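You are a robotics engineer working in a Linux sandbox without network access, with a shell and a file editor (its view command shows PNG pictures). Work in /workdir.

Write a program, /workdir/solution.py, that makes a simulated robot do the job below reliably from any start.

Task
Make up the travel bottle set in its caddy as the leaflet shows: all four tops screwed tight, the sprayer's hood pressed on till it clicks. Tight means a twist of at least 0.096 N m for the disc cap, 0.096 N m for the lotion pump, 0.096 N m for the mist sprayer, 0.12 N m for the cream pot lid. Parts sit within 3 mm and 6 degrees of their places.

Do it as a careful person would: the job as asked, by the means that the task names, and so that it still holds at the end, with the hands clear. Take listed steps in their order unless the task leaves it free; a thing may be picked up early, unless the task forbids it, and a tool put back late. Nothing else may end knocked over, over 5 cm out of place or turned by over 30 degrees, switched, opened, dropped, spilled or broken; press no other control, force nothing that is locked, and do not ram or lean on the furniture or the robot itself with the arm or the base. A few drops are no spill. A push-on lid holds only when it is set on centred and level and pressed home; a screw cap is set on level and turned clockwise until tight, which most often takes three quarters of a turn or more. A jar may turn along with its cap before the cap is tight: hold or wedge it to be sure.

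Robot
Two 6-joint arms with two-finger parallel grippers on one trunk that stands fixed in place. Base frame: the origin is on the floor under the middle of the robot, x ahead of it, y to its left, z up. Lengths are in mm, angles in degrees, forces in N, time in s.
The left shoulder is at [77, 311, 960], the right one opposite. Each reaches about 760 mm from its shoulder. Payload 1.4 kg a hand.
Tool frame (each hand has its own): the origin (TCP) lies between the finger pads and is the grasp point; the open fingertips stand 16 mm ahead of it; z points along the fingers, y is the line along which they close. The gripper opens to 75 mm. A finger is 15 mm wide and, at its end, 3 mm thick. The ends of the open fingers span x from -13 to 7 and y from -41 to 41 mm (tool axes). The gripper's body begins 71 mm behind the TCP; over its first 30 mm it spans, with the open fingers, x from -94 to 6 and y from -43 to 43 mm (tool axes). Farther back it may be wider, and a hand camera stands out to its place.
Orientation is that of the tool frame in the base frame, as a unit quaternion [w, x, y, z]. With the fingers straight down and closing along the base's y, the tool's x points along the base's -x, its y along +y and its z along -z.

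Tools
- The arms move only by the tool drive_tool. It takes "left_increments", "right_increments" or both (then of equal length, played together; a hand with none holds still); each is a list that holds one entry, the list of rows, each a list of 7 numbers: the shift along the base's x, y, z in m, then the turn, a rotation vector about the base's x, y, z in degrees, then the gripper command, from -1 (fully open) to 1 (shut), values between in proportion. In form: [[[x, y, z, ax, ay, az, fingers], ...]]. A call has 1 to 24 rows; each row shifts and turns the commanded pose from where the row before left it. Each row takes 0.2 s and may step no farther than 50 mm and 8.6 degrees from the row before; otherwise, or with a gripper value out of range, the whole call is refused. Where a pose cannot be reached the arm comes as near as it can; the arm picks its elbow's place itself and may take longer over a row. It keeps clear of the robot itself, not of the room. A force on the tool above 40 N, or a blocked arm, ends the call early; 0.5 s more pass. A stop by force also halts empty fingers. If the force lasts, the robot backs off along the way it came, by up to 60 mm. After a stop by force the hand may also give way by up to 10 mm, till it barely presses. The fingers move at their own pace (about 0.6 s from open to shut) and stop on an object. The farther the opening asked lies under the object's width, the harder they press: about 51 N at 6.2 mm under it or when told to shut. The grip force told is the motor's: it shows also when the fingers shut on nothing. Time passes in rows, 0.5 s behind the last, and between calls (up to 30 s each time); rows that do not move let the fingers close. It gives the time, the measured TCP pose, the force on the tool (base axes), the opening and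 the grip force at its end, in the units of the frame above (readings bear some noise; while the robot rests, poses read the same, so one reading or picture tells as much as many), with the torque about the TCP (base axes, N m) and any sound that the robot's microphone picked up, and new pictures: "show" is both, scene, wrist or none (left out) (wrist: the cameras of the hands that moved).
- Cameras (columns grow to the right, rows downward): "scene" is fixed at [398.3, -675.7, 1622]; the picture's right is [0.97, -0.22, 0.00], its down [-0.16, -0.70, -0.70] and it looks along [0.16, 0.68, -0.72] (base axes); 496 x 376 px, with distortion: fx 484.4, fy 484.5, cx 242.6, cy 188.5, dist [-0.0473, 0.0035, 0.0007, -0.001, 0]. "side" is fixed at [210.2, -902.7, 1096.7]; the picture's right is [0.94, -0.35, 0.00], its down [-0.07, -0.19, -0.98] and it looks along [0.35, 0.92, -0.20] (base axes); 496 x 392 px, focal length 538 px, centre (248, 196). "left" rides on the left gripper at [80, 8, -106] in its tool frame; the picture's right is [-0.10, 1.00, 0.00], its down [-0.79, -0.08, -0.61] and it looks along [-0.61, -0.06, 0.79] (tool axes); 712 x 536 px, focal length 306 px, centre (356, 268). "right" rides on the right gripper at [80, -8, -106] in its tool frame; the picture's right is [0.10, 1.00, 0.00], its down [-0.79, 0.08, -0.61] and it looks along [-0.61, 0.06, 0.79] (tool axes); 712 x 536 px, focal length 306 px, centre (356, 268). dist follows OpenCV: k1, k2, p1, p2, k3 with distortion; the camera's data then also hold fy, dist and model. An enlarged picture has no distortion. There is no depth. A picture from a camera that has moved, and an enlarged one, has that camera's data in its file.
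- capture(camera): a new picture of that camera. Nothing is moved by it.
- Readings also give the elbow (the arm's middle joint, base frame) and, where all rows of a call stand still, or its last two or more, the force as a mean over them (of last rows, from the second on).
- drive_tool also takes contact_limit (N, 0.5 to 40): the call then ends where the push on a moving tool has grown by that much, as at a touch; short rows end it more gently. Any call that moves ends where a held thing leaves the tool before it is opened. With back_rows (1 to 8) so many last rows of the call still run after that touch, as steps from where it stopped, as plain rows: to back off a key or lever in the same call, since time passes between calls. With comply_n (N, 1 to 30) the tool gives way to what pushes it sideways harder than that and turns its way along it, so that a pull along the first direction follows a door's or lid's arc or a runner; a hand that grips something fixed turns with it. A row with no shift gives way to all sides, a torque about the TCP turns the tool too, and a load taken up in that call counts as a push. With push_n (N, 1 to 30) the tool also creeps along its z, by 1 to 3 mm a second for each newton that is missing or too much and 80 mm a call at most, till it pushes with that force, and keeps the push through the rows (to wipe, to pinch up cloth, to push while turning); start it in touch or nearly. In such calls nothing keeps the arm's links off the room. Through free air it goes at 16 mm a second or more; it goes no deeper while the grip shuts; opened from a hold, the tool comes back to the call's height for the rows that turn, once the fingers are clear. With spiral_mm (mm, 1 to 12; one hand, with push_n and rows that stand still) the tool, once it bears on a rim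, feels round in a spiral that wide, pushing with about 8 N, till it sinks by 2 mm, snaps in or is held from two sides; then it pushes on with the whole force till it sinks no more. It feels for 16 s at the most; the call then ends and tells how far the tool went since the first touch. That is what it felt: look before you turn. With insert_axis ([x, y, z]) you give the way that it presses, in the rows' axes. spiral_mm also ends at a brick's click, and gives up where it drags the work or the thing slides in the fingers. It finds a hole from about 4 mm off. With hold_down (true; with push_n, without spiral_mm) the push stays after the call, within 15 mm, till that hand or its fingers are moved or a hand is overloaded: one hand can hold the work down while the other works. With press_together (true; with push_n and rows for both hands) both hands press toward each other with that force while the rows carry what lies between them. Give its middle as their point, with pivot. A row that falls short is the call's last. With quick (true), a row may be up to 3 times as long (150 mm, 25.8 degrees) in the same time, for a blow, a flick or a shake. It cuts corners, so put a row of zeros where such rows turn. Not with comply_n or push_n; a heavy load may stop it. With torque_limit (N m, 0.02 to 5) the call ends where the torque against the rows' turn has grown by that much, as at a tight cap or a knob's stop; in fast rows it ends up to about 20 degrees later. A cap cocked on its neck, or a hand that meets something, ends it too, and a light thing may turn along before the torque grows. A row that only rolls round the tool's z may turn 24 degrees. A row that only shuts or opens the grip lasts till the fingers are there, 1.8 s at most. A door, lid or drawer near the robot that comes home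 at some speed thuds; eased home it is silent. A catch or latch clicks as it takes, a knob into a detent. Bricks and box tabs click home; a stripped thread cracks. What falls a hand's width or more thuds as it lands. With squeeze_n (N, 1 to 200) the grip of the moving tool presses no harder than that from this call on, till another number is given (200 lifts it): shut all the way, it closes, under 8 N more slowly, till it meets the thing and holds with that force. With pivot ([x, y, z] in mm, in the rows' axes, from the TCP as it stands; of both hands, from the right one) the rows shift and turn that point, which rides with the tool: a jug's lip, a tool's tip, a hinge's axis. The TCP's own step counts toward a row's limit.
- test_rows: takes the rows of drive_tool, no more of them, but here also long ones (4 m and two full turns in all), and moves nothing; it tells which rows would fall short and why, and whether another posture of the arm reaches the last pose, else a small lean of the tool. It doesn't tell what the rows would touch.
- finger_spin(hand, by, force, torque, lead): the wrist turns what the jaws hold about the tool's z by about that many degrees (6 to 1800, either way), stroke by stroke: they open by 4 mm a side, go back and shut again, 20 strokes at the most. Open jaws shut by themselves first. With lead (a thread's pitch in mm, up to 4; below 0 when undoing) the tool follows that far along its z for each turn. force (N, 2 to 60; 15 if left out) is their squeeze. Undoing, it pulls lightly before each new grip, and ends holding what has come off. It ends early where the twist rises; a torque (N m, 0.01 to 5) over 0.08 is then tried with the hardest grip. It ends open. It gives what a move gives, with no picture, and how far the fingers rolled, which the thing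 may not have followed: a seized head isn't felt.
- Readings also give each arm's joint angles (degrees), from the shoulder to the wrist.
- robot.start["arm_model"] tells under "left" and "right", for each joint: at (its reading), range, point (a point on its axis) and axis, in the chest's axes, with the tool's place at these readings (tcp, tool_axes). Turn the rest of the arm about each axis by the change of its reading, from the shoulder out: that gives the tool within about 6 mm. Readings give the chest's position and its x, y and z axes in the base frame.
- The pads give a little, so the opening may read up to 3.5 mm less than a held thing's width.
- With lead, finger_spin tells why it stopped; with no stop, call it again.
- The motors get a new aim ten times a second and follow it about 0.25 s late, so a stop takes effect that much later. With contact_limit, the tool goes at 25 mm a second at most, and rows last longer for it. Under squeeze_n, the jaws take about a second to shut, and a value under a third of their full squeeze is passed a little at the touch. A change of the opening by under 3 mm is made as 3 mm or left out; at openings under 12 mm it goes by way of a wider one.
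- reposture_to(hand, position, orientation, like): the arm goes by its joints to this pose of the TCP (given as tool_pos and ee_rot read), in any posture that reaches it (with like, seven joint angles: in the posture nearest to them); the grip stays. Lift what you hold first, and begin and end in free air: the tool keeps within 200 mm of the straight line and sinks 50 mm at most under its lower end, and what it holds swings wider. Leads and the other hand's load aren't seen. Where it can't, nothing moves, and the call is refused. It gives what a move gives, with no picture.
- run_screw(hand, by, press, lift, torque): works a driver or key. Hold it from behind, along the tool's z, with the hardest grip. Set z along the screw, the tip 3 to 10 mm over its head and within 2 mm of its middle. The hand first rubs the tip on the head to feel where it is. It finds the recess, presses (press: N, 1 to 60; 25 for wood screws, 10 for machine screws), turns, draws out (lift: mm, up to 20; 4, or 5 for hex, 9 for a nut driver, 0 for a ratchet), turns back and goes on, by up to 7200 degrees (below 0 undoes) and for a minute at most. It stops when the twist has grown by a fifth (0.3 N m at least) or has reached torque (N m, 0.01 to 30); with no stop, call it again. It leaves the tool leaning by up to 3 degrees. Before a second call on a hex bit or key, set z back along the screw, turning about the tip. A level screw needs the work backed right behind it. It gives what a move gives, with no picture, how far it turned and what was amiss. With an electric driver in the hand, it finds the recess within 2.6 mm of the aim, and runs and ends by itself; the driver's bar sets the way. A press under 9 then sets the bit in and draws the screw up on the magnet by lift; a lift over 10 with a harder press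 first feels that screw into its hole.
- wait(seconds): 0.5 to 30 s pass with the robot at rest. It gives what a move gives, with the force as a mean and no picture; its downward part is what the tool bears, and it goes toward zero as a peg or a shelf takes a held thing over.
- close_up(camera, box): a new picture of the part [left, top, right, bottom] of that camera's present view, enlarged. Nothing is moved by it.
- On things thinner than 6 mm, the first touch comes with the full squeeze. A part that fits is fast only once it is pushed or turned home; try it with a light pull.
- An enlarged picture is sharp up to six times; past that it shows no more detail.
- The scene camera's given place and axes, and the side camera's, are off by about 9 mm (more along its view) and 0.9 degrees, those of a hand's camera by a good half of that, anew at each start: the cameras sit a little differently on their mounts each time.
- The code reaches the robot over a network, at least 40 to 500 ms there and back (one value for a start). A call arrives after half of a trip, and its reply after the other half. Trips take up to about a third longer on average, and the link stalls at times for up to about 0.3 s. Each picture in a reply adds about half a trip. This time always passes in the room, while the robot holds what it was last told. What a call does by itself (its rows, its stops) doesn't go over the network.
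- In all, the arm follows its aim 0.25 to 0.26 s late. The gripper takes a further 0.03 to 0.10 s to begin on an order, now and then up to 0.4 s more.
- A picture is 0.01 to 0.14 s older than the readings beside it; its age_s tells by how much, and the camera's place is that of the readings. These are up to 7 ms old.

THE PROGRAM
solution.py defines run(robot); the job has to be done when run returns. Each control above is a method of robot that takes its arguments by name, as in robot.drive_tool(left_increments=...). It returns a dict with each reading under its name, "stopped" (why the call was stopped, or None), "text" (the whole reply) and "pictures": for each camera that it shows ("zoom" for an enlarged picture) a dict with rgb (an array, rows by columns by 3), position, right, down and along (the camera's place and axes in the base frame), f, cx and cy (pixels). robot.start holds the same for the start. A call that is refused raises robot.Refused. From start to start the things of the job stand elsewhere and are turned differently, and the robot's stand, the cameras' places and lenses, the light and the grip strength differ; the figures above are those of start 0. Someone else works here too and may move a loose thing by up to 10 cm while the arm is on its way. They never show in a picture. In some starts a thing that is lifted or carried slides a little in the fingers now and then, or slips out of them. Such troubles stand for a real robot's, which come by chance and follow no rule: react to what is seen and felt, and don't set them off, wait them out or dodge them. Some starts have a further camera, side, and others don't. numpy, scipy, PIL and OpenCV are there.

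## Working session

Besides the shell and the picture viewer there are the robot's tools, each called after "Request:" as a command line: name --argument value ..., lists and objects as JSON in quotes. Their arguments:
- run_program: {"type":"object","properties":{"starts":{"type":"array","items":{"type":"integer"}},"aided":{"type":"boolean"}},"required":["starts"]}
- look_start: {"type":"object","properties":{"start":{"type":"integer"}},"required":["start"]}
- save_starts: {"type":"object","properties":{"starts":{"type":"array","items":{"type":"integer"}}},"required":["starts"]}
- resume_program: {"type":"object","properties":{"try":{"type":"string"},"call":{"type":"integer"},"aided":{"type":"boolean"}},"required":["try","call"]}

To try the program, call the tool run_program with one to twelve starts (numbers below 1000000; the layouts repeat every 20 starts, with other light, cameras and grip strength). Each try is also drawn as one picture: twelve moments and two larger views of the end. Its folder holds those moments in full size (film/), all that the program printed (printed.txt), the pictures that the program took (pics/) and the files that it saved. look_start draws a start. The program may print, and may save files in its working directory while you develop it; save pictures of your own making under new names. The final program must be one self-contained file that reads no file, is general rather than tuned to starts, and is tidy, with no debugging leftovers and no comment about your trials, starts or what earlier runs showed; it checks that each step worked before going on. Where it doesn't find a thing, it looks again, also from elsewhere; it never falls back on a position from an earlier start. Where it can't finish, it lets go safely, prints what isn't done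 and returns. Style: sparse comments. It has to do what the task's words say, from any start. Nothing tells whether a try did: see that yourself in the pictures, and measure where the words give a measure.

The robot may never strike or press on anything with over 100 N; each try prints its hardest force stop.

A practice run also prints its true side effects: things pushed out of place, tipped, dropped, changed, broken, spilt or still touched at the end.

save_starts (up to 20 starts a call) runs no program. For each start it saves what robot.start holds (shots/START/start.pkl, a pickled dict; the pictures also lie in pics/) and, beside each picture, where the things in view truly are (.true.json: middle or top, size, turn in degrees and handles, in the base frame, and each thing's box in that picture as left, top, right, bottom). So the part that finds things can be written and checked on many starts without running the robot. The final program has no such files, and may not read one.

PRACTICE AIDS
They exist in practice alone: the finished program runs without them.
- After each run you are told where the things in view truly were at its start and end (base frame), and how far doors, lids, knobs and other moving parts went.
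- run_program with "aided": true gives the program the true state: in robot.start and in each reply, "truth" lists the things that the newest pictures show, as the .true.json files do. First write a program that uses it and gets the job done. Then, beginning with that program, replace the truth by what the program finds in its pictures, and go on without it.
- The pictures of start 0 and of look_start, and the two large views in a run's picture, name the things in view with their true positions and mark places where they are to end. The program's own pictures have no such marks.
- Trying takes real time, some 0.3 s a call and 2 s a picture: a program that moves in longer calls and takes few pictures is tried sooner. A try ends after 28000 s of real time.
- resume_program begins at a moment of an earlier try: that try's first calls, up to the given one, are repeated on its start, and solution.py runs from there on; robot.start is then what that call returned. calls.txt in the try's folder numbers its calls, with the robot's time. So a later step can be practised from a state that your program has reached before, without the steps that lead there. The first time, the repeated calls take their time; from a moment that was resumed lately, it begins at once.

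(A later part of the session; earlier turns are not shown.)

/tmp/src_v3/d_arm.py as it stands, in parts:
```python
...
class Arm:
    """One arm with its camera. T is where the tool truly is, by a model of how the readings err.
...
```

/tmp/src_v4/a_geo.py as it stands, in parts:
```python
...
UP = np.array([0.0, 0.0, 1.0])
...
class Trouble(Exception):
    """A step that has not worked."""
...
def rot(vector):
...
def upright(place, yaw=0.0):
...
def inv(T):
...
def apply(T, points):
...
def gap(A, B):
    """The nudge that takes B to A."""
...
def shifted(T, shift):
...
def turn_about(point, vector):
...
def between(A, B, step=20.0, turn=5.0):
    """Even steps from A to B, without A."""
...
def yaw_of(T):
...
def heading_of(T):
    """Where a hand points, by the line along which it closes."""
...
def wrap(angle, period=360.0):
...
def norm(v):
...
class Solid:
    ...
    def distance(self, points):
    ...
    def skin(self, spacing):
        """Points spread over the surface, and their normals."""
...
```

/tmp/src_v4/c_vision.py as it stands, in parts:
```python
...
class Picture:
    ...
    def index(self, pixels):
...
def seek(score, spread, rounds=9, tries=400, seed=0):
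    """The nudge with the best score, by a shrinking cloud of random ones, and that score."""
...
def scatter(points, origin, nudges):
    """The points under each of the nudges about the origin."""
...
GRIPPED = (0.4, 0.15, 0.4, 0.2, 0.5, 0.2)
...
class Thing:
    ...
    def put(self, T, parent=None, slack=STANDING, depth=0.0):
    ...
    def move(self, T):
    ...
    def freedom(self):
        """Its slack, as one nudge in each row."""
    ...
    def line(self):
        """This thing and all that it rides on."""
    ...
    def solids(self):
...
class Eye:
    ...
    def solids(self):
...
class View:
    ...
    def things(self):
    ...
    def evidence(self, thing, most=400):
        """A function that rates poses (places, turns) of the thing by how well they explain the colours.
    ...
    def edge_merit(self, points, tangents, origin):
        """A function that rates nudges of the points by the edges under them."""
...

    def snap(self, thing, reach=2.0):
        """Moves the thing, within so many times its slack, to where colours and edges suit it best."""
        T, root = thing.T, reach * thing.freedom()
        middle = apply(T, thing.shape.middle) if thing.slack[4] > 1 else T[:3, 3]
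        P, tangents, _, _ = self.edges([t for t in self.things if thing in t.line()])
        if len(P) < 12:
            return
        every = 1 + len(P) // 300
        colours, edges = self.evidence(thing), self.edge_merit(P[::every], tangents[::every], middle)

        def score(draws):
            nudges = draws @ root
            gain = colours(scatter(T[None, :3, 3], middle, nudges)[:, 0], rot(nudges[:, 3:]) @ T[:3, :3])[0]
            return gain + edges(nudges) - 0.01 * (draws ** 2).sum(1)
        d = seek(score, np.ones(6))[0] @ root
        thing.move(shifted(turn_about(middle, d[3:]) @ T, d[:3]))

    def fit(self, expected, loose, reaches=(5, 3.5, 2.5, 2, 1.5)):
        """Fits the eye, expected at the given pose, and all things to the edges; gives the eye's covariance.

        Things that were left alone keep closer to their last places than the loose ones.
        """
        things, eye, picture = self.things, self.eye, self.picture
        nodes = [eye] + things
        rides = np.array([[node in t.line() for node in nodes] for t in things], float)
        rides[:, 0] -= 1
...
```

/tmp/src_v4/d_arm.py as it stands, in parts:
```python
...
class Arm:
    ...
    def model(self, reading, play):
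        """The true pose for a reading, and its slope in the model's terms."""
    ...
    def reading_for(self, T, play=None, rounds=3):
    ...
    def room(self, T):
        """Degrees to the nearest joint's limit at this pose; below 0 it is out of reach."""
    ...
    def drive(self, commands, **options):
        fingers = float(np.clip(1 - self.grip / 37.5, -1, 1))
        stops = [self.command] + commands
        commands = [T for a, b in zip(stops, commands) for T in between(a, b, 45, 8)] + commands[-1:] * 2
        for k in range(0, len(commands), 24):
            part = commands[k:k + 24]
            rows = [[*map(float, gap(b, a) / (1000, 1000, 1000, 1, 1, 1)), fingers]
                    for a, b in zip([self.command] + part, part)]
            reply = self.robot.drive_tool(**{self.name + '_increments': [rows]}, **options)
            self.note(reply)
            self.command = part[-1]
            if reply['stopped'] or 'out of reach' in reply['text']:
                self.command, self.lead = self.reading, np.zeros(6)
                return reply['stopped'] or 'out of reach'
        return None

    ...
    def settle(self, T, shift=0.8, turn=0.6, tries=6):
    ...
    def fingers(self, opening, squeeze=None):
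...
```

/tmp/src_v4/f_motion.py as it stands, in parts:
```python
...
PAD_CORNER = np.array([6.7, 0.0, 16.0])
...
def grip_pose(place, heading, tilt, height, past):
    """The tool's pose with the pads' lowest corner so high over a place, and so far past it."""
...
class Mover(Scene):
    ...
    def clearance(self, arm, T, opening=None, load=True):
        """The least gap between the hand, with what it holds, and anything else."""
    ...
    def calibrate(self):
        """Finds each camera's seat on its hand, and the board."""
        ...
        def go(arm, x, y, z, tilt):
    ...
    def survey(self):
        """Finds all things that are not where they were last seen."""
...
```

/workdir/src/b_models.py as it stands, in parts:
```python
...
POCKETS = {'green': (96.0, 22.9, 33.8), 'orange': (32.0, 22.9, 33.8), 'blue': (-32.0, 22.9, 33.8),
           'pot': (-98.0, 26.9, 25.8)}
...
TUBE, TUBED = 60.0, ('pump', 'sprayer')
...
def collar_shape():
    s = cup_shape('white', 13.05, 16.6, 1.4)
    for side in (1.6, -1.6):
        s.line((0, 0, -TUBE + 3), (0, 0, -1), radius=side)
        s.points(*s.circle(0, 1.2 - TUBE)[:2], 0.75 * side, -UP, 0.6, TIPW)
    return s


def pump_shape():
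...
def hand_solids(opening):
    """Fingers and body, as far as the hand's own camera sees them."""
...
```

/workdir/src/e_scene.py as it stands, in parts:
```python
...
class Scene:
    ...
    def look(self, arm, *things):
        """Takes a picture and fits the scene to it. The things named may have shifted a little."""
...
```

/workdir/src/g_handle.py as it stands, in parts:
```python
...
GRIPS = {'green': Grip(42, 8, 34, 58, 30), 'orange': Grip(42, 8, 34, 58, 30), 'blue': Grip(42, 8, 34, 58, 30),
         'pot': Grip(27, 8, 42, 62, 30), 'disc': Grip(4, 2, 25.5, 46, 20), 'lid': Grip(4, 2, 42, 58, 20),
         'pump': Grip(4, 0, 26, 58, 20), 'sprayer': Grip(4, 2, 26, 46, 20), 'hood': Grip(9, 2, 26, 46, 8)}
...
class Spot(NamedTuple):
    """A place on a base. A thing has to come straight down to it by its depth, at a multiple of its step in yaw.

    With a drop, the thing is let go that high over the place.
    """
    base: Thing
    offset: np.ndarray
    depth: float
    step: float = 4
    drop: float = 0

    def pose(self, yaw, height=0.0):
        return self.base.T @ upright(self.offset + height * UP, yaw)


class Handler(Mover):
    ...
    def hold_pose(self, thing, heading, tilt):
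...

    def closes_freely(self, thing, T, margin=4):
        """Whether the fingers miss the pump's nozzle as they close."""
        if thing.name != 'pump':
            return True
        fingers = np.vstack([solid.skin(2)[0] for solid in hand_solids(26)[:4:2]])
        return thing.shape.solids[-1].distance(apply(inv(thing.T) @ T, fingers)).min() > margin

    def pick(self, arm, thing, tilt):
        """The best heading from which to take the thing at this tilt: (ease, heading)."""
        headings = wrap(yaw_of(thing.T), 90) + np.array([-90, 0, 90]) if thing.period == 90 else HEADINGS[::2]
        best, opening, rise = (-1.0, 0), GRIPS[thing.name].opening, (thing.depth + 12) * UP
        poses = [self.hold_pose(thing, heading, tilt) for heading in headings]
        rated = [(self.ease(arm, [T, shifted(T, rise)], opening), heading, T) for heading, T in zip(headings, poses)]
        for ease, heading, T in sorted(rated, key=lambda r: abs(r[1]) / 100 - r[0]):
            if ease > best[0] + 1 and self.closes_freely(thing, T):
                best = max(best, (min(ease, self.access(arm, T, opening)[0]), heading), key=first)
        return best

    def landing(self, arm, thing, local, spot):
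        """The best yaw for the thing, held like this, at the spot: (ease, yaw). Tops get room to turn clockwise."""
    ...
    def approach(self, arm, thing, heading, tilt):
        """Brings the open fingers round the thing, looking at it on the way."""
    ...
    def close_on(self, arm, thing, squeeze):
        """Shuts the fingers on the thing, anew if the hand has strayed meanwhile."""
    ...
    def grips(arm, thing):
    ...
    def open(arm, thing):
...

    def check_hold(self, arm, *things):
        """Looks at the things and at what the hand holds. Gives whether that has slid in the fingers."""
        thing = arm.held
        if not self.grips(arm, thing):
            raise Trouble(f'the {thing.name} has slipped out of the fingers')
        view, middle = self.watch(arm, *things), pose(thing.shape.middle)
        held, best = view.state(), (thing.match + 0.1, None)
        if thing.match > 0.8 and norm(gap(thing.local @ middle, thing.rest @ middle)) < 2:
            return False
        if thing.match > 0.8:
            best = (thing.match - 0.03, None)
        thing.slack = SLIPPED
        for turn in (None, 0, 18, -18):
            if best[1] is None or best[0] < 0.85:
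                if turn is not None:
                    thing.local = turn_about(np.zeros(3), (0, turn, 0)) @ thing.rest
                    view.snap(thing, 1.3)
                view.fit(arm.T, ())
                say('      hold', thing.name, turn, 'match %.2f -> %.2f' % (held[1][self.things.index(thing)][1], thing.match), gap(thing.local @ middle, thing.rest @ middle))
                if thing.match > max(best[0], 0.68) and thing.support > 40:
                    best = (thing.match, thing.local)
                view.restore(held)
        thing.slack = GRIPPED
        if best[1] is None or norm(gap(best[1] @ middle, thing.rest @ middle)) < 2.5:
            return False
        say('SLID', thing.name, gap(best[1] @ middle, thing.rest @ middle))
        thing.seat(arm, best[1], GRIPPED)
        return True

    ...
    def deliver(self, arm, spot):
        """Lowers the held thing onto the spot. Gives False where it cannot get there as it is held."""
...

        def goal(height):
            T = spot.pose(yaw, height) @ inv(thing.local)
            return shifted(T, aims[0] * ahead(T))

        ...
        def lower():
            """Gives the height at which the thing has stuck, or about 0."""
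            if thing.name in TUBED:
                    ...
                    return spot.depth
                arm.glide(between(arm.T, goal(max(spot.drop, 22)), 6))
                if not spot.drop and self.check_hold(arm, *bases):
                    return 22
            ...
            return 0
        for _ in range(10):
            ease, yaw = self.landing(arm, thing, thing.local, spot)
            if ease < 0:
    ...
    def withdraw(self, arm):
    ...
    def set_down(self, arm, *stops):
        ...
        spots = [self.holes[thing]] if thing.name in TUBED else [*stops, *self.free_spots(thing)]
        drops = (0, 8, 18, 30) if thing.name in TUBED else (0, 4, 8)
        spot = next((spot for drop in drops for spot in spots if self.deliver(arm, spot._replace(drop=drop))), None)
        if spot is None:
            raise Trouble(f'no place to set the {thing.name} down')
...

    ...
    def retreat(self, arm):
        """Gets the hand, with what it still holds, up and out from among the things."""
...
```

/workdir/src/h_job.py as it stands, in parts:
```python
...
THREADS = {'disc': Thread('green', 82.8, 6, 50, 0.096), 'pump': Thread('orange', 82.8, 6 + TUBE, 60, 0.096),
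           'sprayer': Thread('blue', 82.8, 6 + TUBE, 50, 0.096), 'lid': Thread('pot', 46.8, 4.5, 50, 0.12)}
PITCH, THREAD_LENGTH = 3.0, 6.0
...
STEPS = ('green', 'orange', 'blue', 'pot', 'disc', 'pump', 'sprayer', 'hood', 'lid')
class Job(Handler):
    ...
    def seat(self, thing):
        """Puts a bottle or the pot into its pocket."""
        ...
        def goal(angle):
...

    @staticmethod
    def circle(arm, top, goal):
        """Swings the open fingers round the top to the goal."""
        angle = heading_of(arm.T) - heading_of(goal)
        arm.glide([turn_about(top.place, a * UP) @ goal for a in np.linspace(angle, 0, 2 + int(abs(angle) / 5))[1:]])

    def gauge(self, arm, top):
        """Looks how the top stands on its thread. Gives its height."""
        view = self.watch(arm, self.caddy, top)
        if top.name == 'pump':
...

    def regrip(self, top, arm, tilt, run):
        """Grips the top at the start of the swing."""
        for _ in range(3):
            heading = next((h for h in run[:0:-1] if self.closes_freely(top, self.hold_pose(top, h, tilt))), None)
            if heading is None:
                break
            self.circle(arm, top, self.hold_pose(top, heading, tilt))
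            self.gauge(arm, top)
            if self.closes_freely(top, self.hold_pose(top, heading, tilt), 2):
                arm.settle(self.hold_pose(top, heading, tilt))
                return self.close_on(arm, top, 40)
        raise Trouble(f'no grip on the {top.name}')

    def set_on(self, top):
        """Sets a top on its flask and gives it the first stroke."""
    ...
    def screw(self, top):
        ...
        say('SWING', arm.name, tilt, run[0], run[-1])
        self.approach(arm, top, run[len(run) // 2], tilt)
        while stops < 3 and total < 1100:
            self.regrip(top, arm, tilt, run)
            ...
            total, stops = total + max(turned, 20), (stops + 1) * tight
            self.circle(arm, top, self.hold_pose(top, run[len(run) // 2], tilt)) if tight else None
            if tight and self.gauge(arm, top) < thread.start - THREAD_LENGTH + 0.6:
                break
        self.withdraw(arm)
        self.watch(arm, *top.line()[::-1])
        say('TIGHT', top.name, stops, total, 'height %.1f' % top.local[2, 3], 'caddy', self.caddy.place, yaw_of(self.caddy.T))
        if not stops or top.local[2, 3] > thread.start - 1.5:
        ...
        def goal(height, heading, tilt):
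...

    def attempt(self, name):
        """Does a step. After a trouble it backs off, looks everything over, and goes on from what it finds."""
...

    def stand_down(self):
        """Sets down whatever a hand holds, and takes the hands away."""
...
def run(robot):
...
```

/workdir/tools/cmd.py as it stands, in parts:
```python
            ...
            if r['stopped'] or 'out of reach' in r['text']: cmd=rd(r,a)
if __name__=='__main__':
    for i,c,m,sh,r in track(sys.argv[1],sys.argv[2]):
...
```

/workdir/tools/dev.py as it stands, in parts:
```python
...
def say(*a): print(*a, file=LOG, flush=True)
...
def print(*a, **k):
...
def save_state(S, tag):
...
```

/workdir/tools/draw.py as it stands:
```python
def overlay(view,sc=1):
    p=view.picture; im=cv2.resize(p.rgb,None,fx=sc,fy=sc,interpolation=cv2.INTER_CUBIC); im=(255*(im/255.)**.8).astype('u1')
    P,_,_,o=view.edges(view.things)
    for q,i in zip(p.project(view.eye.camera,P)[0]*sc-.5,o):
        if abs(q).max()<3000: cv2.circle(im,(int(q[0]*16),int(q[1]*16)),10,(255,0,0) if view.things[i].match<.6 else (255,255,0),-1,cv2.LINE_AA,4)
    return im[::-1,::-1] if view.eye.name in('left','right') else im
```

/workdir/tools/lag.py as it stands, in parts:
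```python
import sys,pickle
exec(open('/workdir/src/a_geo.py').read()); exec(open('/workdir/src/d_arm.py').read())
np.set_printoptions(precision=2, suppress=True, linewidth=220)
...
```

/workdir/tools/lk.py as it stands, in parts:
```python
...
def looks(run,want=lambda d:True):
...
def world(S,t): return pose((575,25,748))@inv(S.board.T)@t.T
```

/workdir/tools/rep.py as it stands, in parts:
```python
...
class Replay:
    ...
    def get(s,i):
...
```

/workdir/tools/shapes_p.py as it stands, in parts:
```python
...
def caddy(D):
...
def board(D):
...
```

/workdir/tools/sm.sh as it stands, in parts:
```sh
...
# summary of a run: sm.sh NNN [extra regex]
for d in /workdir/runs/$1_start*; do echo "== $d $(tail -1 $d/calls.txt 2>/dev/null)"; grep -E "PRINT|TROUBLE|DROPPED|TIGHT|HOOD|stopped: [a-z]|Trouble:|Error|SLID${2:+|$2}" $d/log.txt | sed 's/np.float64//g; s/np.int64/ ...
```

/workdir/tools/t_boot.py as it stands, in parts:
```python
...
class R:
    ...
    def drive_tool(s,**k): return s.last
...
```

```bash
cd /workdir && sed -i 's/-UP, 0.6, TIPW)/-UP, 0.6, 2)/; /^TIPW = 2$/d' src/b_models.py && grep -E "pot" runs/021_start0/log.txt | head -50 | cut -c1-330
```

```text
   search pot 3.75 [499.   7.   0.]
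   review caddy 0.80/5.4 0.76/4030 block 0.66/6.5 0.86/1000 green 0.66/4.3 0.83/1054 orange 0.74/5.1 0.85/1286 blue 0.80/5.2 0.88/1349 pot 0.57/5.7 0.56/1668 disc 0.69/5.9 0.93/680 lid 0.93/5.6 0.88/846 hood 0.97/6.0 0.93/611 sprayer 0.44/6.1 0.86/749 pump 0.47/5.1 0.82/820
#67 t=147 look left innov [ 0.01 -0.1   0.07  0.11 -0.01 -0.06] all 0.79 board:1.00/58 orange:0.86/208[-0.1  0.1 -0.   0.  -0.  -0.4] pot:0.59/266 0.8s
#107 t=206 look left innov [ 0.16 -0.08  0.18  0.06 -0.04 -0.11] all 0.81 board:0.98/61 blue:0.87/208[-0.4  0.6 -0.   0.   0.   0.5] pot:0.52/266 1.0s
#109 t=208 look left innov [ 0.23 -0.08 -0.13  0.08  0.    0.05] all 0.82 board:0.98/61 blue:0.79/208[ 0.4 -0.2 -0.   0.   0.  -0. ] pot:0.55/265 1.0s
PLAN pot left (np.float64(-34.34564372630531), 50) caddy [  0. -98.   6.]
#144 t=261 look left innov [0.57 0.54 0.51 0.04 0.01 0.11] all 0.82 board:0.99/83 pot:0.52/266[ 0.6  0.5  0.   0.   0.  -0.5] 1.5s
      pot est-true [ 1.3 -0.9  0.4] lean 0.0/0 yaw -34/-90.0 [748.0, 799.0]
#146 t=265 look left innov [0.24 0.01 0.23 0.09 0.04 0.02] all 0.82 board:0.91/69 pot:0.67/265[ 0.5 -0.6 -0.  -0.  -0.  -0.4] 1.6s
      pot est-true [ 1.9 -1.5  0.4] lean 0.0/0 yaw -35/-90.0 [748.0, 799.0]
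TROUBLE pot the fingers did not close on the pot
#156 t=284 look left innov [ 0.15 -0.02  0.26 -0.07  0.02  0.04] all 0.79 board:0.99/206 pot:0.59/195 1.0s
#158 t=287 look left innov [ 0.34  0.74 -0.4   0.09  0.02  0.09] all 0.77 board:1.00/116 pot:0.40/299 0.8s
#160 t=290 look left innov [ 0.03  0.12  0.11 -0.09  0.01 -0.11] all 0.79 board:0.96/98 pot:0.43/268 1.1s
#163 t=301 look right innov [ 0.44 -0.62  2.22 -0.39 -0.03  0.1 ] all 0.82 board:0.92/191 pot:0.54/268 0.9s
#165 t=304 look right innov [-0.33  1.11 -0.35  0.11  0.16  0.05] all 0.83 board:0.98/128 pot:0.53/269 0.9s
#167 t=308 look right innov [ 0.5   0.21  0.17 -0.16 -0.29  0.12] all 0.77 board:0.99/84 pot:0.50/299 0.8s
   review caddy 0.46/6.0 0.77/3673 block 0.66/5.5 0.91/844 green 0.08/5.0 0.88/828 orange 0.23/5.6 0.81/1027 blue 0.07/5.2 0.79/979 pot 0.61/5.6 0.55/1608 disc 0.70/5.9 0.93/678 lid 0.92/6.0 0.89/864 hood 0.98/6.0 0.93/613 sprayer 0.41/5.5 0.88/692 pump 0.50/4.6 0.87/717
   review caddy 0.45/6.0 0.76/3666 block 0.66/5.5 0.91/844 green 0.08/5.0 0.88/828 orange 0.24/5.7 0.81/1032 blue 0.07/5.3 0.79/978 pot 0.62/5.6 0.54/1606 disc 0.70/5.9 0.93/678 lid 0.92/6.0 0.89/864 hood 0.98/6.0 0.93/613 sprayer 0.41/5.5 0.88/692 pump 0.48/4.6 0.87/721
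PLAN pot left (np.float64(-31.9689810811868), 50) caddy [  0. -98.   6.]
#172 t=328 look left innov [-0.83 -0.78  0.48 -0.01  0.01 -0.16] all 0.86 board:0.95/87 pot:0.76/282[ 0.6  0.3 -0.   0.   0.  20.6] 1.7s
      pot est-true [0.7 0.5 0.4] lean 0.0/0 yaw -11/-101.0 [748.0, 799.0]
#174 t=332 look left innov [ 0.84  0.95 -0.29  0.05  0.06  0.02] all 0.87 board:0.94/71 pot:0.71/266[-0.1 -0.3 -0.   0.   0.  -0. ] 0.9s
      pot est-true [0.6 0.2 0.4] lean 0.0/0 yaw -11/-101.0 [748.0, 799.0]
#176 t=335 look left innov [-0.06  0.02 -0.15  0.   -0.01 -0.01] all 0.88 board:0.66/29 pot:0.80/265[ 0.1  0.4 -0.   0.   0.   0.3] 1.0s
      pot est-true [0.7 0.6 0.4] lean 0.0/0 yaw -11/-101.0 [748.0, 799.0]
      closed pot 41.2 [ 0.31 -0.37  0.26 -0.12 -0.14 -0.03]
#180 t=341 look left innov [-0.02  0.04 -0.59 -0.07  0.07 -0.02] all 0.91 board:1.00/24 pot:0.75/256[-0.1  0.  -0.6 -0.   0.1 -0. ] 1.0s
      pot est-true [ 0.8 -0.2 -0.4] lean 0.7/1 yaw -11/-101.0 [756.0, 808.0]
      hold pot None match 0.75 -> 0.74 [ 0.21 -0.06 -0.19  0.07  0.26  0.41]
      hold pot 0 match 0.75 -> 0.75 [ 0.2  -0.02 -0.2  -0.08  0.22  0.39]
      hold pot 18 match 0.75 -> 0.75 [ 0.23 -0.11 -0.23  0.17  0.24  0.62]
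      hold pot -18 match 0.75 -> 0.75 [ 0.2  -0.07 -0.2   0.07  0.21  0.51]
TROUBLE pot the left arm was stopped: stopped in row 4 (left hand): the held thing left the tool; the commanded pose is now the measured one
DROPPED pot
   search pot 4.00 [511.   1.   0.]
   review caddy 0.47/5.8 0.77/3597 block 0.67/6.5 0.91/1021 green 0.16/5.7 0.86/1175 orange 0.22/5.7 0.79/1036 blue 0.01/4.1 0.84/585 pot 0.79/5.7 0.77/1700 disc 0.70/5.9 0.94/679 lid 0.91/5.8 0.86/861 hood 0.98/6.0 0.92/613 sprayer 0.37/6.6 0.86/831 pump 0.50/5.6 0.88/876
PLAN pot left (np.float64(-12.826210296897152), 50) caddy [  0. -98.   6.]
#209 t=414 look left innov [ 0.04 -0.05  0.07 -0.01  0.02 -0.08] all 0.86 board:0.94/53 pot:0.71/266[ 0.3 -0.2  0.   0.   0.  -0.1] 1.0s
      pot est-true [0.9 0.4 0.4] lean 0.0/0 yaw -12/-102.0 [748.0, 799.0]
#211 t=418 look left innov [ 0.38  0.22  0.1  -0.08 -0.   -0.03] all 0.88 board:1.00/20 pot:0.84/265[ 0.1  0.1 -0.   0.   0.   0.6] 1.1s
      pot est-true [1.  0.5 0.4] lean 0.0/0 yaw -12/-102.0 [748.0, 799.0]
      closed pot 41.2 [ 0.05 -1.07  0.51 -0.11  0.21 -0.25]
#217 t=427 look left innov [ 0.    0.05 -0.83  0.08 -0.02 -0.06] all 0.90 board:0.89/19 pot:0.78/256[-0.2  0.1 -0.5  0.1  0.2 -0.1] 1.1s
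      pot est-true [1.2 0.1 0. ] lean 1.0/1 yaw -12/-102.0 [757.0, 809.0]
      hold pot None match 0.78 -> 0.80 [ 0.22 -0.08 -0.82  0.18  0.52  0.1 ]
      hold pot 0 match 0.78 -> 0.80 [ 0.28 -0.14 -0.88  0.45  0.58  0.14]
      hold pot 18 match 0.78 -> 0.80 [ 0.29 -0.02 -0.95 -0.09  0.51  0.18]
      hold pot -18 match 0.78 -> 0.80 [ 0.3  -0.09 -0.96  0.11  0.51  0.32]
#219 t=434 look left innov [ 0.21  0.11 -0.09  0.1   0.01  0.03] all 0.84 board:0.94/18 caddy:0.80/346[-0.6 -0.4 -0.   0.   0.  -0.1] pot:0.82/255[ 0.2  0.1 -0.1  0.1  0.1  0. ] 1.0s
```

```bash
cd /workdir && python - <<'E'
def sub(f,a,b):
    s=open(f).read(); assert s.count(a)==1,(f,a,s.count(a)); open(f,'w').write(s.replace(a,b))
c='src/c_vision.py'
s=open(c).read()
a=s.index("    def snap(self"); b=s.index("    def fit(self")
s=s[:a]+'''    def best_near(self, thing, T, reach):
        """The pose near T, within so many times the thing's slack, that colours and edges suit best: (score, pose)."""
        thing.move(T)
        root, middle = reach * thing.freedom(), apply(T, thing.shape.middle) if thing.slack[4] > 1 else T[:3, 3]
        P, tangents, _, _ = self.edges([t for t in self.things if thing in t.line()])
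        if len(P) < 12:
            return -9, T
        every = 1 + len(P) // 300
        colours, edges = self.evidence(thing), self.edge_merit(P[::every], tangents[::every], middle)

        def score(draws):
            nudges = draws @ root
            gain = colours(scatter(T[None, :3, 3], middle, nudges)[:, 0], rot(nudges[:, 3:]) @ T[:3, :3])[0]
            return gain + edges(nudges) - 0.01 * (draws ** 2).sum(1)
        draw, merit = seek(score, np.ones(6))
        d = draw @ root
        return merit, shifted(turn_about(middle, d[3:]) @ T, d[:3])

    def snap(self, thing, reach=2.0):
        """Moves the thing to where it suits best. A square one that stands free may be turned any way."""
        T, yaws = thing.T, (0, 22, 45, -22) if thing.period == 90 and thing.parent is None else (0,)
        thing.move(max((self.best_near(thing, T @ upright((0, 0, 0), yaw), reach) for yaw in yaws), key=first)[1])

'''+s[b:]
open(c,'w').write(s)
g='src/g_handle.py'
sub(g,'''    def check_hold(self, arm, *things):
        """Looks at the things and at what the hand holds. Gives whether that has slid in the fingers."""''','''    def check_hold(self, arm, *things, least=2.5):
        """Looks at the things and at what the hand holds. Gives whether that has slid in the fingers."""''')
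sub(g,"norm(gap(best[1] @ middle, thing.rest @ middle)) < 2.5:","norm(gap(best[1] @ middle, thing.rest @ middle)) < least:")
sub(g,"if not spot.drop and self.check_hold(arm, *bases):","if not spot.drop and self.check_hold(arm, *bases, least=5):")
h='src/h_job.py'
sub(h,'''            self.circle(arm, top, self.hold_pose(top, run[len(run) // 2], tilt)) if tight else None
            if tight and self.gauge(arm, top) < thread.start - THREAD_LENGTH + 0.6:
                break
        self.withdraw(arm)
''','''            if tight and self.gauge(arm, top) < thread.start - THREAD_LENGTH + 0.6:
                break
        self.circle(arm, top, self.hold_pose(top, middle, tilt))
        self.withdraw(arm)
''')
sub(h,'''        self.approach(arm, top, run[len(run) // 2], tilt)
''','''        middle = run[len(run) // 2]
        self.approach(arm, top, middle, tilt)
''')
s=open(h).read()
a=s.index("    def attempt(self"); b=s.index("    def stand_down(")
s=s[:a]+'''    def persist(self, step, *things):
        """Does a step. After a trouble it backs off, looks everything over, and goes on from what it finds."""
        for failures in range(6):
            try:
                if failures:
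                    for arm in self.arms:
                        self.retreat(arm)
                    self.survey()
                return step(*things)
            except Trouble as trouble:
                say('TROUBLE', *[t.name for t in things], trouble)
                if failures == 5:
                    raise

    def work(self):
        self.calibrate()
        self.survey()
        for name in STEPS:
            self.persist(self.seat if name in POCKETS else self.screw if name in THREADS else self.cover, self.named[name])
            self.done.add(name)
            save_state(self, name)

'''+s[b:]
open(h,'w').write(s)
d='src/d_arm.py'
sub(d,'''            reply = self.robot.drive_tool(**{self.name + '_increments': [rows]}, **options)
''','''            try:
                reply = self.robot.drive_tool(**{self.name + '_increments': [rows]}, **options)
            except self.robot.Refused as refusal:
                return str(refusal)
''')
E
cat > /tmp/t4.py <<'E'
import sys; sys.path.insert(0,'/workdir/tools')
from lk import *
for S,arm,named,truth,d,reset in looks('021_start0',lambda d:d['n']+1 in (144,146,172)):
    t0=time.time(); v=S.look(arm,*named); p=S.named['pot']; print(d['n']+1,yaw_of(world(S,p)),truth['pot']['yaw'],p.match,time.time()-t0)
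E
python /tmp/t4.py; cat /tmp/dump.log
```

```text
144 0.16281067259781923 -90.0 0.7508417508417509 1.5878841876983643
146 -0.0005666536095325201 -90.0 0.8518518518518519 1.9639837741851807
172 -10.753638792653986 -101.0 0.7464788732394366 1.5371716022491455
021_start8 ended 861 863 AssertionError((861, 'capture', 'drive_tool'))
021_start6 ended 675 677 AssertionError((675, 'capture', 'drive_tool'))
021_start2 ended 399 402 Trouble('no clear way for the left arm')
021_start1 ended 213 216 Trouble('no clear way for the left arm')
```

```bash
cd /workdir && cat > tools/dry.py <<'E'
"""kinematic dry run: dry.py RUN seed [p_move p_slide p_drop]"""
import sys; sys.path.insert(0,'/workdir/tools')
from lk import *
import rep,traceback
def main(run,seed,pm=.15,ps=.06,pd=.01,verbose=False):
    rng=np.random.default_rng(seed)
    S=next(looks(run,lambda d:d['named']==['green']))[0]
    log=[]; stat=dict(calls=0,rows=0,looks=0,minclear=99,minroom=99)
    def say(*a):
        s=' '.join(map(str,a)).replace('np.float64','').replace('np.int64','')
        if s[:4] in('PLAN','SWIN','PRES','TROU','SLID','DROP','WARN','MOVE','TIGH'): log.append(s); verbose and print(s,flush=True)
    rep.say=say; angle={}
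    # another stand of the robot
    D=shifted(turn_about(S.board.place,UP*rng.normal(0,2)),rng.normal(0,1,3)*(8,10,8))
    for t in S.things:
        if t.parent is None: t.move(D@t.T)
    def near(arm):
        c=[t for t in S.things[3:] if t.known and t.name in GRIPS]
        t=min(c,key=lambda t:norm(apply(arm.T,PAD_CORNER)-t.place-GRIPS[t.name].height*UP))
        return t if norm(apply(arm.T,PAD_CORNER)-t.place-GRIPS[t.name].height*UP)<20 and not (t.name=='hood' and t.parent is S.named['sprayer']) else None
    def follow(arm,path,push=None):
        stat['calls']+=1; stat['rows']+=len(path)+2
        h0=heading_of(arm.T); top=near(arm) if arm.grip==0 and not arm.held and arm.opening>5 else None
        if path:
            fine=[T for a,b in zip([arm.T]+path,path) for T in between(a,b,10,3)]
            if arm.grip>0 or arm.held:
                c=min(S.clearance(arm,T,load=not arm.held or len(path)>8) for T in fine[::2]+fine[-1:])
                if c<0 : say('WARN clearance %.1f'%c,arm.name,traceback.extract_stack()[-3].name,traceback.extract_stack()[-4].name)
                stat['minclear']=min(stat['minclear'],round(c,1))
            r=min(arm.room(T) for T in fine[::3]+fine[-1:]); stat['minroom']=min(stat['minroom'],round(r,1))
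            if r<-2: say('WARN room %.1f'%r,arm.name,traceback.extract_stack()[-3].name,traceback.extract_stack()[-4].name)
            arm.reading=arm.command=arm.reading_for(shifted(path[-1],rng.normal(0,1,3)*(.5,.6,.8)))
        arm.T,arm.slope=arm.model(arm.reading,arm.play); arm.lead=np.zeros(6); arm.droop=np.zeros(6); arm.heard='snap'
        arm.twist=.04+rng.normal(0,.02)
        if top and top.name in THREADS and top.parent in S.things[3:]:
            a=angle[top]=angle.get(top,0)+h0-heading_of(arm.T)
            arm.twist+=np.clip((a-693)/15,0,1)*THREADS[top.name].tight*1.25+np.clip((a-720)*.04,0,.15)
            if a>722: S.caddy.move(turn_about(top.place,-UP*(a-722)*.7)@shifted(S.caddy.T,rng.normal(0,1,3)*(1,1,0))); angle[top]=722
        if arm.held and len(path)>6 and rng.random()<pd and arm.held.name not in TUBED:
            t=arm.held; arm.opening=0; lost[t]=place(t); return 'the held thing left the tool'
    def fingers(arm,opening,squeeze=None):
        stat['calls']+=1; stat['rows']+=5; arm.grip=opening; t=arm.held or near(arm)
        arm.opening=opening or (GRIPS[t.name].width-.8 if t and t not in lost else 0)
    lost={}
    def place(t):
        for _ in range(999):
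            a=rng.uniform(0,7); p=t.place+rng.uniform(50,100)*np.array([np.cos(a),np.sin(a),0]); p[2]=S.board.place[2]
            q=apply(inv(S.board.T),p)
            if (np.abs(q[:2])<(130,240)).all() and all(np.linalg.norm(apply(o.T,o.shape.spots)[:,:2]-p[:2],axis=1).min()>40 for o in S.things[1:] if o is not t and o.known): break
        say('MOVE',t.name,q.round()); return upright(p,rng.uniform(-45,45))
    class V:
        def freeze(s): return s
    def look(arm,*things): stat['looks']+=1; return V()
    moved=set()
    def watch(arm,*things,least=0):
        stat['looks']+=1
        t=things[-1] if things else None
        if least==.6 and t not in moved and t.name in GRIPS:
            moved.add(t)
            if rng.random()<pm: t.move(place(t)); raise Trouble('moved')
    def check_hold(arm,*things,least=0):
        t=arm.held; stat['looks']+=1
        if not S.grips(arm,t): raise Trouble('slipped')
        if rng.random()<ps and not least:
            k=rng.choice([.3,1]); a=rng.choice([-1,1,1])*k*rng.uniform(10,20)
            t.seat(arm,shifted(turn_about(np.zeros(3),(0,-a,0))@t.local,arm.T[2,:3]*(1,0,1)*-k*rng.uniform(2,7)*min(1,t.shape.middle[2]/20+.3)),GRIPPED); say('SLID',t.name,round(a)); return True
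    def sink(arm,goal,force,lowest=0): follow(arm,[goal(0)]); stat['calls']+=5; return 0
    def review(views):
        for t,T in lost.items(): t.put(T)
        lost.clear()
    Arm.follow=follow; Arm.fingers=fingers
    S.look=look; S.watch=watch; S.check_hold=check_hold; S.sink=sink; S.review=review; S.find_nozzle=lambda *a:None; S.calibrate=lambda:None
    t0=time.time(); err=None
    try: S.work(); S.stand_down()
    except Trouble as e: err='FAILED '+str(e)
    except Exception: err='CRASH '+traceback.format_exc()
    odd=[l for l in log if l[:4] in('TROU','WARN') and 'moved' not in l]
    print(run,seed,err or 'ok',stat,'plans',sum(l[:4]=='PLAN' for l in log),'caddy %.0f'%wrap(yaw_of(S.caddy.T)-yaw_of(S.board.T)),'%.0fs'%(time.time()-t0),flush=True)
    if not verbose and (err or odd):
        for i,l in enumerate(log):
            if l in odd or l[:4] in('MOVE','SLID') or (i+1<len(log) and log[i+1] in odd): print('      ',l[:150])
if __name__=='__main__':
    if sys.argv[1]=='many':
        for seed in range(int(sys.argv[2]),int(sys.argv[3])): main('021_start'+'012568'[seed%6],seed,*map(float,sys.argv[4:]))
    else: main(sys.argv[1],int(sys.argv[2]),*map(float,sys.argv[3:]),verbose=True)
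E
timeout 570 python tools/dry.py 021_start2 0 0 0 0; cat /tmp/dump.log
```

```text
PLAN green left ((1.2442430981457662), 50) caddy [ 0. 96.  6.]
PLAN orange left ((0.9747642361982543), 50) caddy [ 0. 32.  6.]
PLAN blue left ((1.1046645766933096), 50) caddy [  0. -32.   6.]
PLAN pot left ((0.35214511395180637), 50) caddy [  0. -98.   6.]
PLAN disc left ((0), 50) green [ 0.   0.  82.8]
SWING left 50 -64 48
TIGHT disc 1 610.5 height 76.8 caddy [635.16 129.33 747.24] 0.5982565065025187
PLAN pump left ((-16), 70) orange [ 0.   0.  82.8]
WARN clearance -17.9 left take bring
SWING left 62 -72 44
TIGHT pump 1 603.0 height 76.8 caddy [633.61 127.34 747.24] -0.10204435493081522
PLAN sprayer right ((0), 70) blue [ 0.   0.  82.8]
WARN clearance -18.3 right take bring
SWING left 50 -64 24
TIGHT sprayer 1 665 height 76.8 caddy [633.61 127.34 747.24] -0.10204435493081522
PLAN hood left ((-48), 50) sprayer [ 0.   0.  18.4]
PRESS left [(-20), 42]
PLAN lid left ((0), 50) pot [ 0.   0.  46.8]
SWING right 62 -12 72
TIGHT lid 1 716 height 40.8 caddy [635.15 127.44 747.24] -0.8019174314884208
021_start2 0 ok {'calls': 732, 'rows': 3791, 'looks': 114, 'minclear': np.float64(-18.3), 'minroom': np.float64(2.7)} plans 9 caddy -2 33s
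021_start8 ended 861 863 AssertionError((861, 'capture', 'drive_tool'))
021_start6 ended 675 677 AssertionError((675, 'capture', 'drive_tool'))
021_start2 ended 399 402 Trouble('no clear way for the left arm')
021_start1 ended 213 216 Trouble('no clear way for the left arm')
```

```bash
cd /workdir && sed -i 's/load=not arm.held or len(path)>8)/load=not arm.held or (len(path)>8 and traceback.extract_stack()[-4].name not in ("take","deliver","lower","retreat")))/' tools/dry.py && (timeout 560 python tools/dry.py many 0 14 .2 .07 .02 > /tmp/dry1.log 2>&1; cat /tmp/dry1.log; cat /tmp/dump.log)
```

```text
021_start0 0 ok {'calls': 761, 'rows': 4001, 'looks': 121, 'minclear': np.float64(2.6), 'minroom': np.float64(3.1)} plans 10 caddy -2 22s
021_start1 1 ok {'calls': 793, 'rows': 4162, 'looks': 131, 'minclear': np.float64(2.3), 'minroom': np.float64(2.4)} plans 11 caddy -2 25s
021_start2 2 ok {'calls': 789, 'rows': 4210, 'looks': 129, 'minclear': np.float64(1.5), 'minroom': np.float64(3.0)} plans 11 caddy -2 27s
       MOVE disc [-24. -32.   0.]
       MOVE hood [-8.  8. -0.]
       TROUBLE hood the right arm was stopped: the held thing left the tool
021_start5 3 ok {'calls': 732, 'rows': 3847, 'looks': 111, 'minclear': np.float64(1.5), 'minroom': np.float64(3.1)} plans 9 caddy -3 24s
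021_start6 4 ok {'calls': 803, 'rows': 4463, 'looks': 145, 'minclear': np.float64(2.6), 'minroom': np.float64(2.5)} plans 13 caddy -3 23s
021_start8 5 ok {'calls': 810, 'rows': 4231, 'looks': 140, 'minclear': np.float64(1.3), 'minroom': np.float64(1.0)} plans 12 caddy -2 25s
021_start0 6 FAILED no grip on the pump {'calls': 415, 'rows': 2805, 'looks': 113, 'minclear': np.float64(3.4), 'minroom': np.float64(4.0)} plans 7 caddy -0 17s
       MOVE green [-22. 207.  -0.]
       SLID green -5
       SLID disc -3
       SWING left 62 -72 36
       TROUBLE pump no grip on the pump
       SWING left 62 -72 36
       TROUBLE pump no grip on the pump
       SWING left 62 -72 36
       TROUBLE pump no grip on the pump
       SWING left 62 -72 36
       TROUBLE pump no grip on the pump
       SWING left 62 -72 36
       TROUBLE pump no grip on the pump
       SWING left 62 -72 36
       TROUBLE pump no grip on the pump
021_start1 7 FAILED no place to set the hood down {'calls': 639, 'rows': 3782, 'looks': 145, 'minclear': np.float64(1.5), 'minroom': np.float64(3.4)} plans 11 caddy -2 26s
       MOVE orange [-11. 210.  -0.]
       SLID orange 18
       MOVE pot [-15. -13.   0.]
       SLID hood -12
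       TROUBLE hood no place to set the hood down
       TROUBLE hood no place to set the hood down
       TROUBLE hood no place to set the hood down
       TROUBLE hood no place to set the hood down
       TROUBLE hood no place to set the hood down
       TROUBLE hood no place to set the hood down
021_start2 8 ok {'calls': 770, 'rows': 4008, 'looks': 122, 'minclear': np.float64(2.1), 'minroom': np.float64(3.5)} plans 10 caddy -1 34s
021_start5 9 ok {'calls': 780, 'rows': 4166, 'looks': 138, 'minclear': np.float64(1.6), 'minroom': np.float64(3.0)} plans 12 caddy -3 28s
021_start6 10 ok {'calls': 760, 'rows': 3979, 'looks': 122, 'minclear': np.float64(1.7), 'minroom': np.float64(2.8)} plans 10 caddy -3 23s
021_start8 11 ok {'calls': 812, 'rows': 4262, 'looks': 140, 'minclear': np.float64(1.6), 'minroom': np.float64(2.9)} plans 12 caddy -2 29s
021_start0 12 ok {'calls': 793, 'rows': 4143, 'looks': 136, 'minclear': np.float64(2.5), 'minroom': np.float64(3.2)} plans 11 caddy -2 23s
       SLID orange 3
       SLID blue 17
       SLID blue -10
       MOVE pot [-10. -38.   0.]
       TROUBLE pot the left arm was stopped: the held thing left the tool
       SLID pot 4
       SLID disc -18
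021_start1 13 ok {'calls': 711, 'rows': 3694, 'looks': 112, 'minclear': np.float64(1.6), 'minroom': np.float64(1.1)} plans 9 caddy -3 24s
021_start8 ended 861 863 AssertionError((861, 'capture', 'drive_tool'))
021_start6 ended 675 677 AssertionError((675, 'capture', 'drive_tool'))
021_start2 ended 399 402 Trouble('no clear way for the left arm')
021_start1 ended 213 216 Trouble('no clear way for the left arm')
```

```bash
cd /workdir && cat > /tmp/t5.py <<'E'
import sys; sys.path.insert(0,'/workdir/tools')
from lk import *
sh=pump_shape()
fingers = np.vstack([solid.skin(2)[0] for solid in hand_solids(26)[:4:2]])
print('rel  ',np.arange(0,181,10))
for tilt in (38,44,50,56,62,70,76):
  for past in (0,-3):
    print(tilt,past,np.array([sh.solids[-1].distance(apply(grip_pose(np.zeros(3),h,tilt,4,past),fingers)).min() for h in range(0,181,10)]).round().astype(int))
E
python /tmp/t5.py; ps aux | grep dump.py | head -3; cat /tmp/dump.log
```

```text
rel   [  0  10  20  30  40  50  60  70  80  90 100 110 120 130 140 150 160 170 180]
38 0 [10  8  5  3  1  0 -2 -2 -3 -2 -3 -3 -2 -2 -1  2  5  8 10]
38 -3 [10  7  5  2  1 -2 -2 -2 -2 -2 -2 -2 -2 -1  1  4  6  8 10]
44 0 [10  8  6  3  1 -2 -3 -2 -2 -2 -2 -2 -2 -1  2  4  6  8 10]
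44 -3 [10  7  5  2 -1 -3 -2 -2 -2 -2 -2 -2 -1  1  3  5  7  9 10]
50 0 [10  8  5  2  0 -3 -2 -2 -2 -2 -2 -2 -1  1  4  5  7  9 10]
50 -3 [10  7  4  1 -1 -2 -2 -3 -2 -2 -3 -1  1  4  5  7  8  9 11]
56 0 [10  7  5  1 -1 -3 -2 -3 -3 -3 -3 -1  1  3  5  7  8  9 10]
56 -3 [10  7  4  1 -1 -2 -3 -2 -3 -3 -1  1  3  5  7  8  9 10 12]
62 0 [10  7  4  1 -1 -2 -2 -2 -3 -3 -1  1  3  5  6  7  9 10 12]
62 -3 [10  6  4  1 -1 -2 -2 -2 -3  0  2  3  5  7  8  9 10 12 14]
70 0 [10  7  4  1 -1 -3 -2 -2 -2  0  2  4  6  7  8  9 11 13 14]
70 -3 [10  6  3  1 -1 -2 -2 -2  0  3  5  6  8  9 10 12 13 15 16]
76 0 [10  7  4  1 -1 -2 -2 -2  0  3  4  6  7  9 10 11 13 14 16]
76 -3 [10  6  3  1 -1 -2 -2  0  3  5  7  8 10 11 12 14 15 17 18]
agent     7220  0.0  0.0   4320  2672 ?        S    10:57   0:00 grep dump.py
021_start8 ended 861 863 AssertionError((861, 'capture', 'drive_tool'))
021_start6 ended 675 677 AssertionError((675, 'capture', 'drive_tool'))
021_start2 ended 399 402 Trouble('no clear way for the left arm')
021_start1 ended 213 216 Trouble('no clear way for the left arm')
```

```bash
cd /workdir && python - <<'E'
def sub(f,a,b):
    s=open(f).read(); assert s.count(a)==1,(f,a,s.count(a)); open(f,'w').write(s.replace(a,b))
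g='src/g_handle.py'
s=open(g).read()
a=s.index("    def closes_freely("); b=s.index("    def pick(")
s=s[:a]+'''    @staticmethod
    def nozzle_gap(thing, T):
        """By how much the fingers miss the pump's nozzle as they close; 4 mm are plenty."""
        if thing.name != 'pump':
            return 4
        fingers = np.vstack([solid.skin(2)[0] for solid in hand_solids(26)[:4:2]])
        return min(4, thing.shape.solids[-1].distance(apply(inv(thing.T) @ T, fingers)).min())

'''+s[b:]
open(g,'w').write(s)
sub(g,"if ease > best[0] + 1 and self.closes_freely(thing, T):","if ease > best[0] + 1 and self.nozzle_gap(thing, T) > 3:")
sub(g,'''    With a drop, the thing is let go that high over the place.
''','''    With a drop, the thing is let go that high over the place, and may lean as it is let go.
''')
sub(g,'''    drop: float = 0

''','''    drop: float = 0
    lean: float = 0

''')
sub(g,'''        def goal(height):
            T = spot.pose(yaw, height) @ inv(thing.local)
''','''        def hold():
            return thing.local @ pose(R=rot(spot.lean * thing.local[1, :3]))

        def goal(height):
            T = spot.pose(yaw, height) @ inv(hold())
''')
sub(g,"ease, yaw = self.landing(arm, thing, thing.local, spot)","ease, yaw = self.landing(arm, thing, hold(), spot)")
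sub(g,'''        drops = (0, 8, 18, 30) if thing.name in TUBED else (0, 4, 8)
        spot = next((spot for drop in drops for spot in spots if self.deliver(arm, spot._replace(drop=drop))), None)
''','''        leans = (0, 7, -7) if thing.shape.middle[2] > 30 else (0, 7, -7, 14, -14, 21, -21)
        ways = product((0, 8, 18, 30), (0,)) if thing.name in TUBED else [(0, 0)] + [(4 + abs(a) / 4, a) for a in leans]
        spot = next((spot for (drop, lean), spot in product(ways, spots)
                     if self.deliver(arm, spot._replace(drop=drop, lean=lean))), None)
''')
h='src/h_job.py'
s=open(h).read()
a=s.index("    def regrip("); b=s.index("    def set_on(")
s=s[:a]+'''    def regrip(self, top, arm, tilt, run):
        """Grips the top as early in the swing as a nozzle lets it."""
        def free(heading):
            return self.nozzle_gap(top, self.hold_pose(top, heading, tilt))
        for _ in range(3):
            heading = max(run[:0:-1], key=free)
            self.circle(arm, top, self.hold_pose(top, heading, tilt))
            self.gauge(arm, top)
            if free(heading) > 1:
                arm.settle(self.hold_pose(top, heading, tilt))
                return self.close_on(arm, top, 40)
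        raise Trouble(f'no grip on the {top.name}')

'''+s[b:]
open(h,'w').write(s)
E
(timeout 570 python tools/dry.py many 6 26 .3 .15 .02 > /tmp/dry1.log 2>&1 &  timeout 570 python tools/dry.py many 100 120 .3 .15 .02 > /tmp/dry2.log 2>&1; wait; cat /tmp/dry1.log /tmp/dry2.log | sed 's/np.float64//g' | grep -vE "MOVE|SLID|left the tool")
```

```text
021_start0 6 ok {'calls': 814, 'rows': 4424, 'looks': 142, 'minclear': (2.4), 'minroom': (3.0)} plans 12 caddy -0 37s
021_start1 7 ok {'calls': 842, 'rows': 4491, 'looks': 153, 'minclear': (2.4), 'minroom': (2.7)} plans 13 caddy -2 25s
021_start2 8 ok {'calls': 762, 'rows': 4097, 'looks': 129, 'minclear': (1.6), 'minroom': (1.2)} plans 10 caddy -3 24s
021_start5 9 ok {'calls': 789, 'rows': 4137, 'looks': 136, 'minclear': (2.1), 'minroom': (2.7)} plans 11 caddy -1 21s
021_start6 10 ok {'calls': 754, 'rows': 3945, 'looks': 123, 'minclear': (1.5), 'minroom': (2.3)} plans 10 caddy -3 21s
021_start8 11 ok {'calls': 835, 'rows': 4637, 'looks': 160, 'minclear': (2.3), 'minroom': (2.6)} plans 13 caddy -2 21s
021_start0 12 ok {'calls': 887, 'rows': 4355, 'looks': 154, 'minclear': (2.2), 'minroom': (3.1)} plans 13 caddy -2 25s
021_start1 13 FAILED no place to set the sprayer down {'calls': 495, 'rows': 2942, 'looks': 125, 'minclear': (2.9), 'minroom': (3.2)} plans 10 caddy -1 19s
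       TROUBLE sprayer no place to set the sprayer down
       TROUBLE sprayer no place to set the sprayer down
       TROUBLE sprayer no place to set the sprayer down
       TROUBLE sprayer no place to set the sprayer down
       TROUBLE sprayer no place to set the sprayer down
       TROUBLE sprayer no place to set the sprayer down
021_start2 14 ok {'calls': 801, 'rows': 4309, 'looks': 145, 'minclear': (1.4), 'minroom': (3.5)} plans 12 caddy -4 25s
021_start5 15 ok {'calls': 805, 'rows': 4257, 'looks': 140, 'minclear': (1.8), 'minroom': (2.6)} plans 12 caddy -2 22s
021_start6 16 ok {'calls': 811, 'rows': 4370, 'looks': 140, 'minclear': (2.1), 'minroom': (2.4)} plans 12 caddy -3 31s
021_start8 17 ok {'calls': 870, 'rows': 4677, 'looks': 170, 'minclear': (2.0), 'minroom': (2.6)} plans 15 caddy -3 42s
021_start0 18 ok {'calls': 793, 'rows': 4372, 'looks': 141, 'minclear': (2.0), 'minroom': (3.1)} plans 12 caddy -4 39s
021_start1 19 ok {'calls': 826, 'rows': 4400, 'looks': 148, 'minclear': (2.1), 'minroom': (1.9)} plans 13 caddy -2 38s
021_start2 20 ok {'calls': 860, 'rows': 4616, 'looks': 166, 'minclear': (1.9), 'minroom': (2.4)} plans 16 caddy -2 41s
021_start5 21 ok {'calls': 872, 'rows': 4532, 'looks': 167, 'minclear': (1.2), 'minroom': (2.9)} plans 14 caddy -1 42s
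021_start6 22 ok {'calls': 783, 'rows': 4151, 'looks': 128, 'minclear': (1.7), 'minroom': (2.3)} plans 11 caddy -2 32s
021_start8 23 ok {'calls': 810, 'rows': 4495, 'looks': 146, 'minclear': (1.9), 'minroom': (3.6)} plans 12 caddy -2 42s
021_start6 100 ok {'calls': 813, 'rows': 4414, 'looks': 141, 'minclear': (1.6), 'minroom': (0.1)} plans 12 caddy -5 34s
021_start8 101 ok {'calls': 769, 'rows': 3945, 'looks': 117, 'minclear': (2.0), 'minroom': (2.9)} plans 9 caddy -2 22s
021_start0 102 ok {'calls': 849, 'rows': 4578, 'looks': 154, 'minclear': (2.1), 'minroom': (2.8)} plans 14 caddy -2 26s
021_start1 103 ok {'calls': 786, 'rows': 4096, 'looks': 137, 'minclear': (1.3), 'minroom': (3.7)} plans 11 caddy -4 20s
021_start2 104 ok {'calls': 900, 'rows': 4973, 'looks': 180, 'minclear': (2.1), 'minroom': (3.5)} plans 17 caddy -3 28s
021_start5 105 ok {'calls': 847, 'rows': 4445, 'looks': 160, 'minclear': (1.5), 'minroom': (0.3)} plans 13 caddy -3 22s
021_start6 106 ok {'calls': 854, 'rows': 4560, 'looks': 160, 'minclear': (1.5), 'minroom': (3.0)} plans 14 caddy -2 28s
021_start8 107 ok {'calls': 772, 'rows': 4397, 'looks': 145, 'minclear': (1.7), 'minroom': (2.3)} plans 13 caddy -2 27s
021_start0 108 ok {'calls': 736, 'rows': 3848, 'looks': 126, 'minclear': (2.0), 'minroom': (3.2)} plans 10 caddy -1 23s
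021_start1 109 ok {'calls': 876, 'rows': 4691, 'looks': 165, 'minclear': (1.9), 'minroom': (1.2)} plans 14 caddy -1 31s
021_start2 110 ok {'calls': 836, 'rows': 4520, 'looks': 153, 'minclear': (1.3), 'minroom': (3.2)} plans 14 caddy -3 37s
021_start5 111 ok {'calls': 792, 'rows': 4295, 'looks': 138, 'minclear': (2.2), 'minroom': (2.6)} plans 12 caddy -2 38s
021_start6 112 ok {'calls': 756, 'rows': 3955, 'looks': 124, 'minclear': (2.2), 'minroom': (3.2)} plans 10 caddy -2 34s
021_start8 113 ok {'calls': 843, 'rows': 4670, 'looks': 156, 'minclear': (1.9), 'minroom': (2.8)} plans 14 caddy -5 38s
021_start0 114 ok {'calls': 765, 'rows': 4072, 'looks': 128, 'minclear': (1.4), 'minroom': (2.7)} plans 11 caddy -2 34s
021_start1 115 ok {'calls': 848, 'rows': 4508, 'looks': 168, 'minclear': (1.2), 'minroom': (2.7)} plans 15 caddy -1 42s
021_start2 116 ok {'calls': 801, 'rows': 4319, 'looks': 148, 'minclear': (1.2), 'minroom': (2.4)} plans 13 caddy -3 36s
021_start5 117 ok {'calls': 862, 'rows': 4748, 'looks': 171, 'minclear': (2.0), 'minroom': (2.5)} plans 15 caddy -2 44s
```

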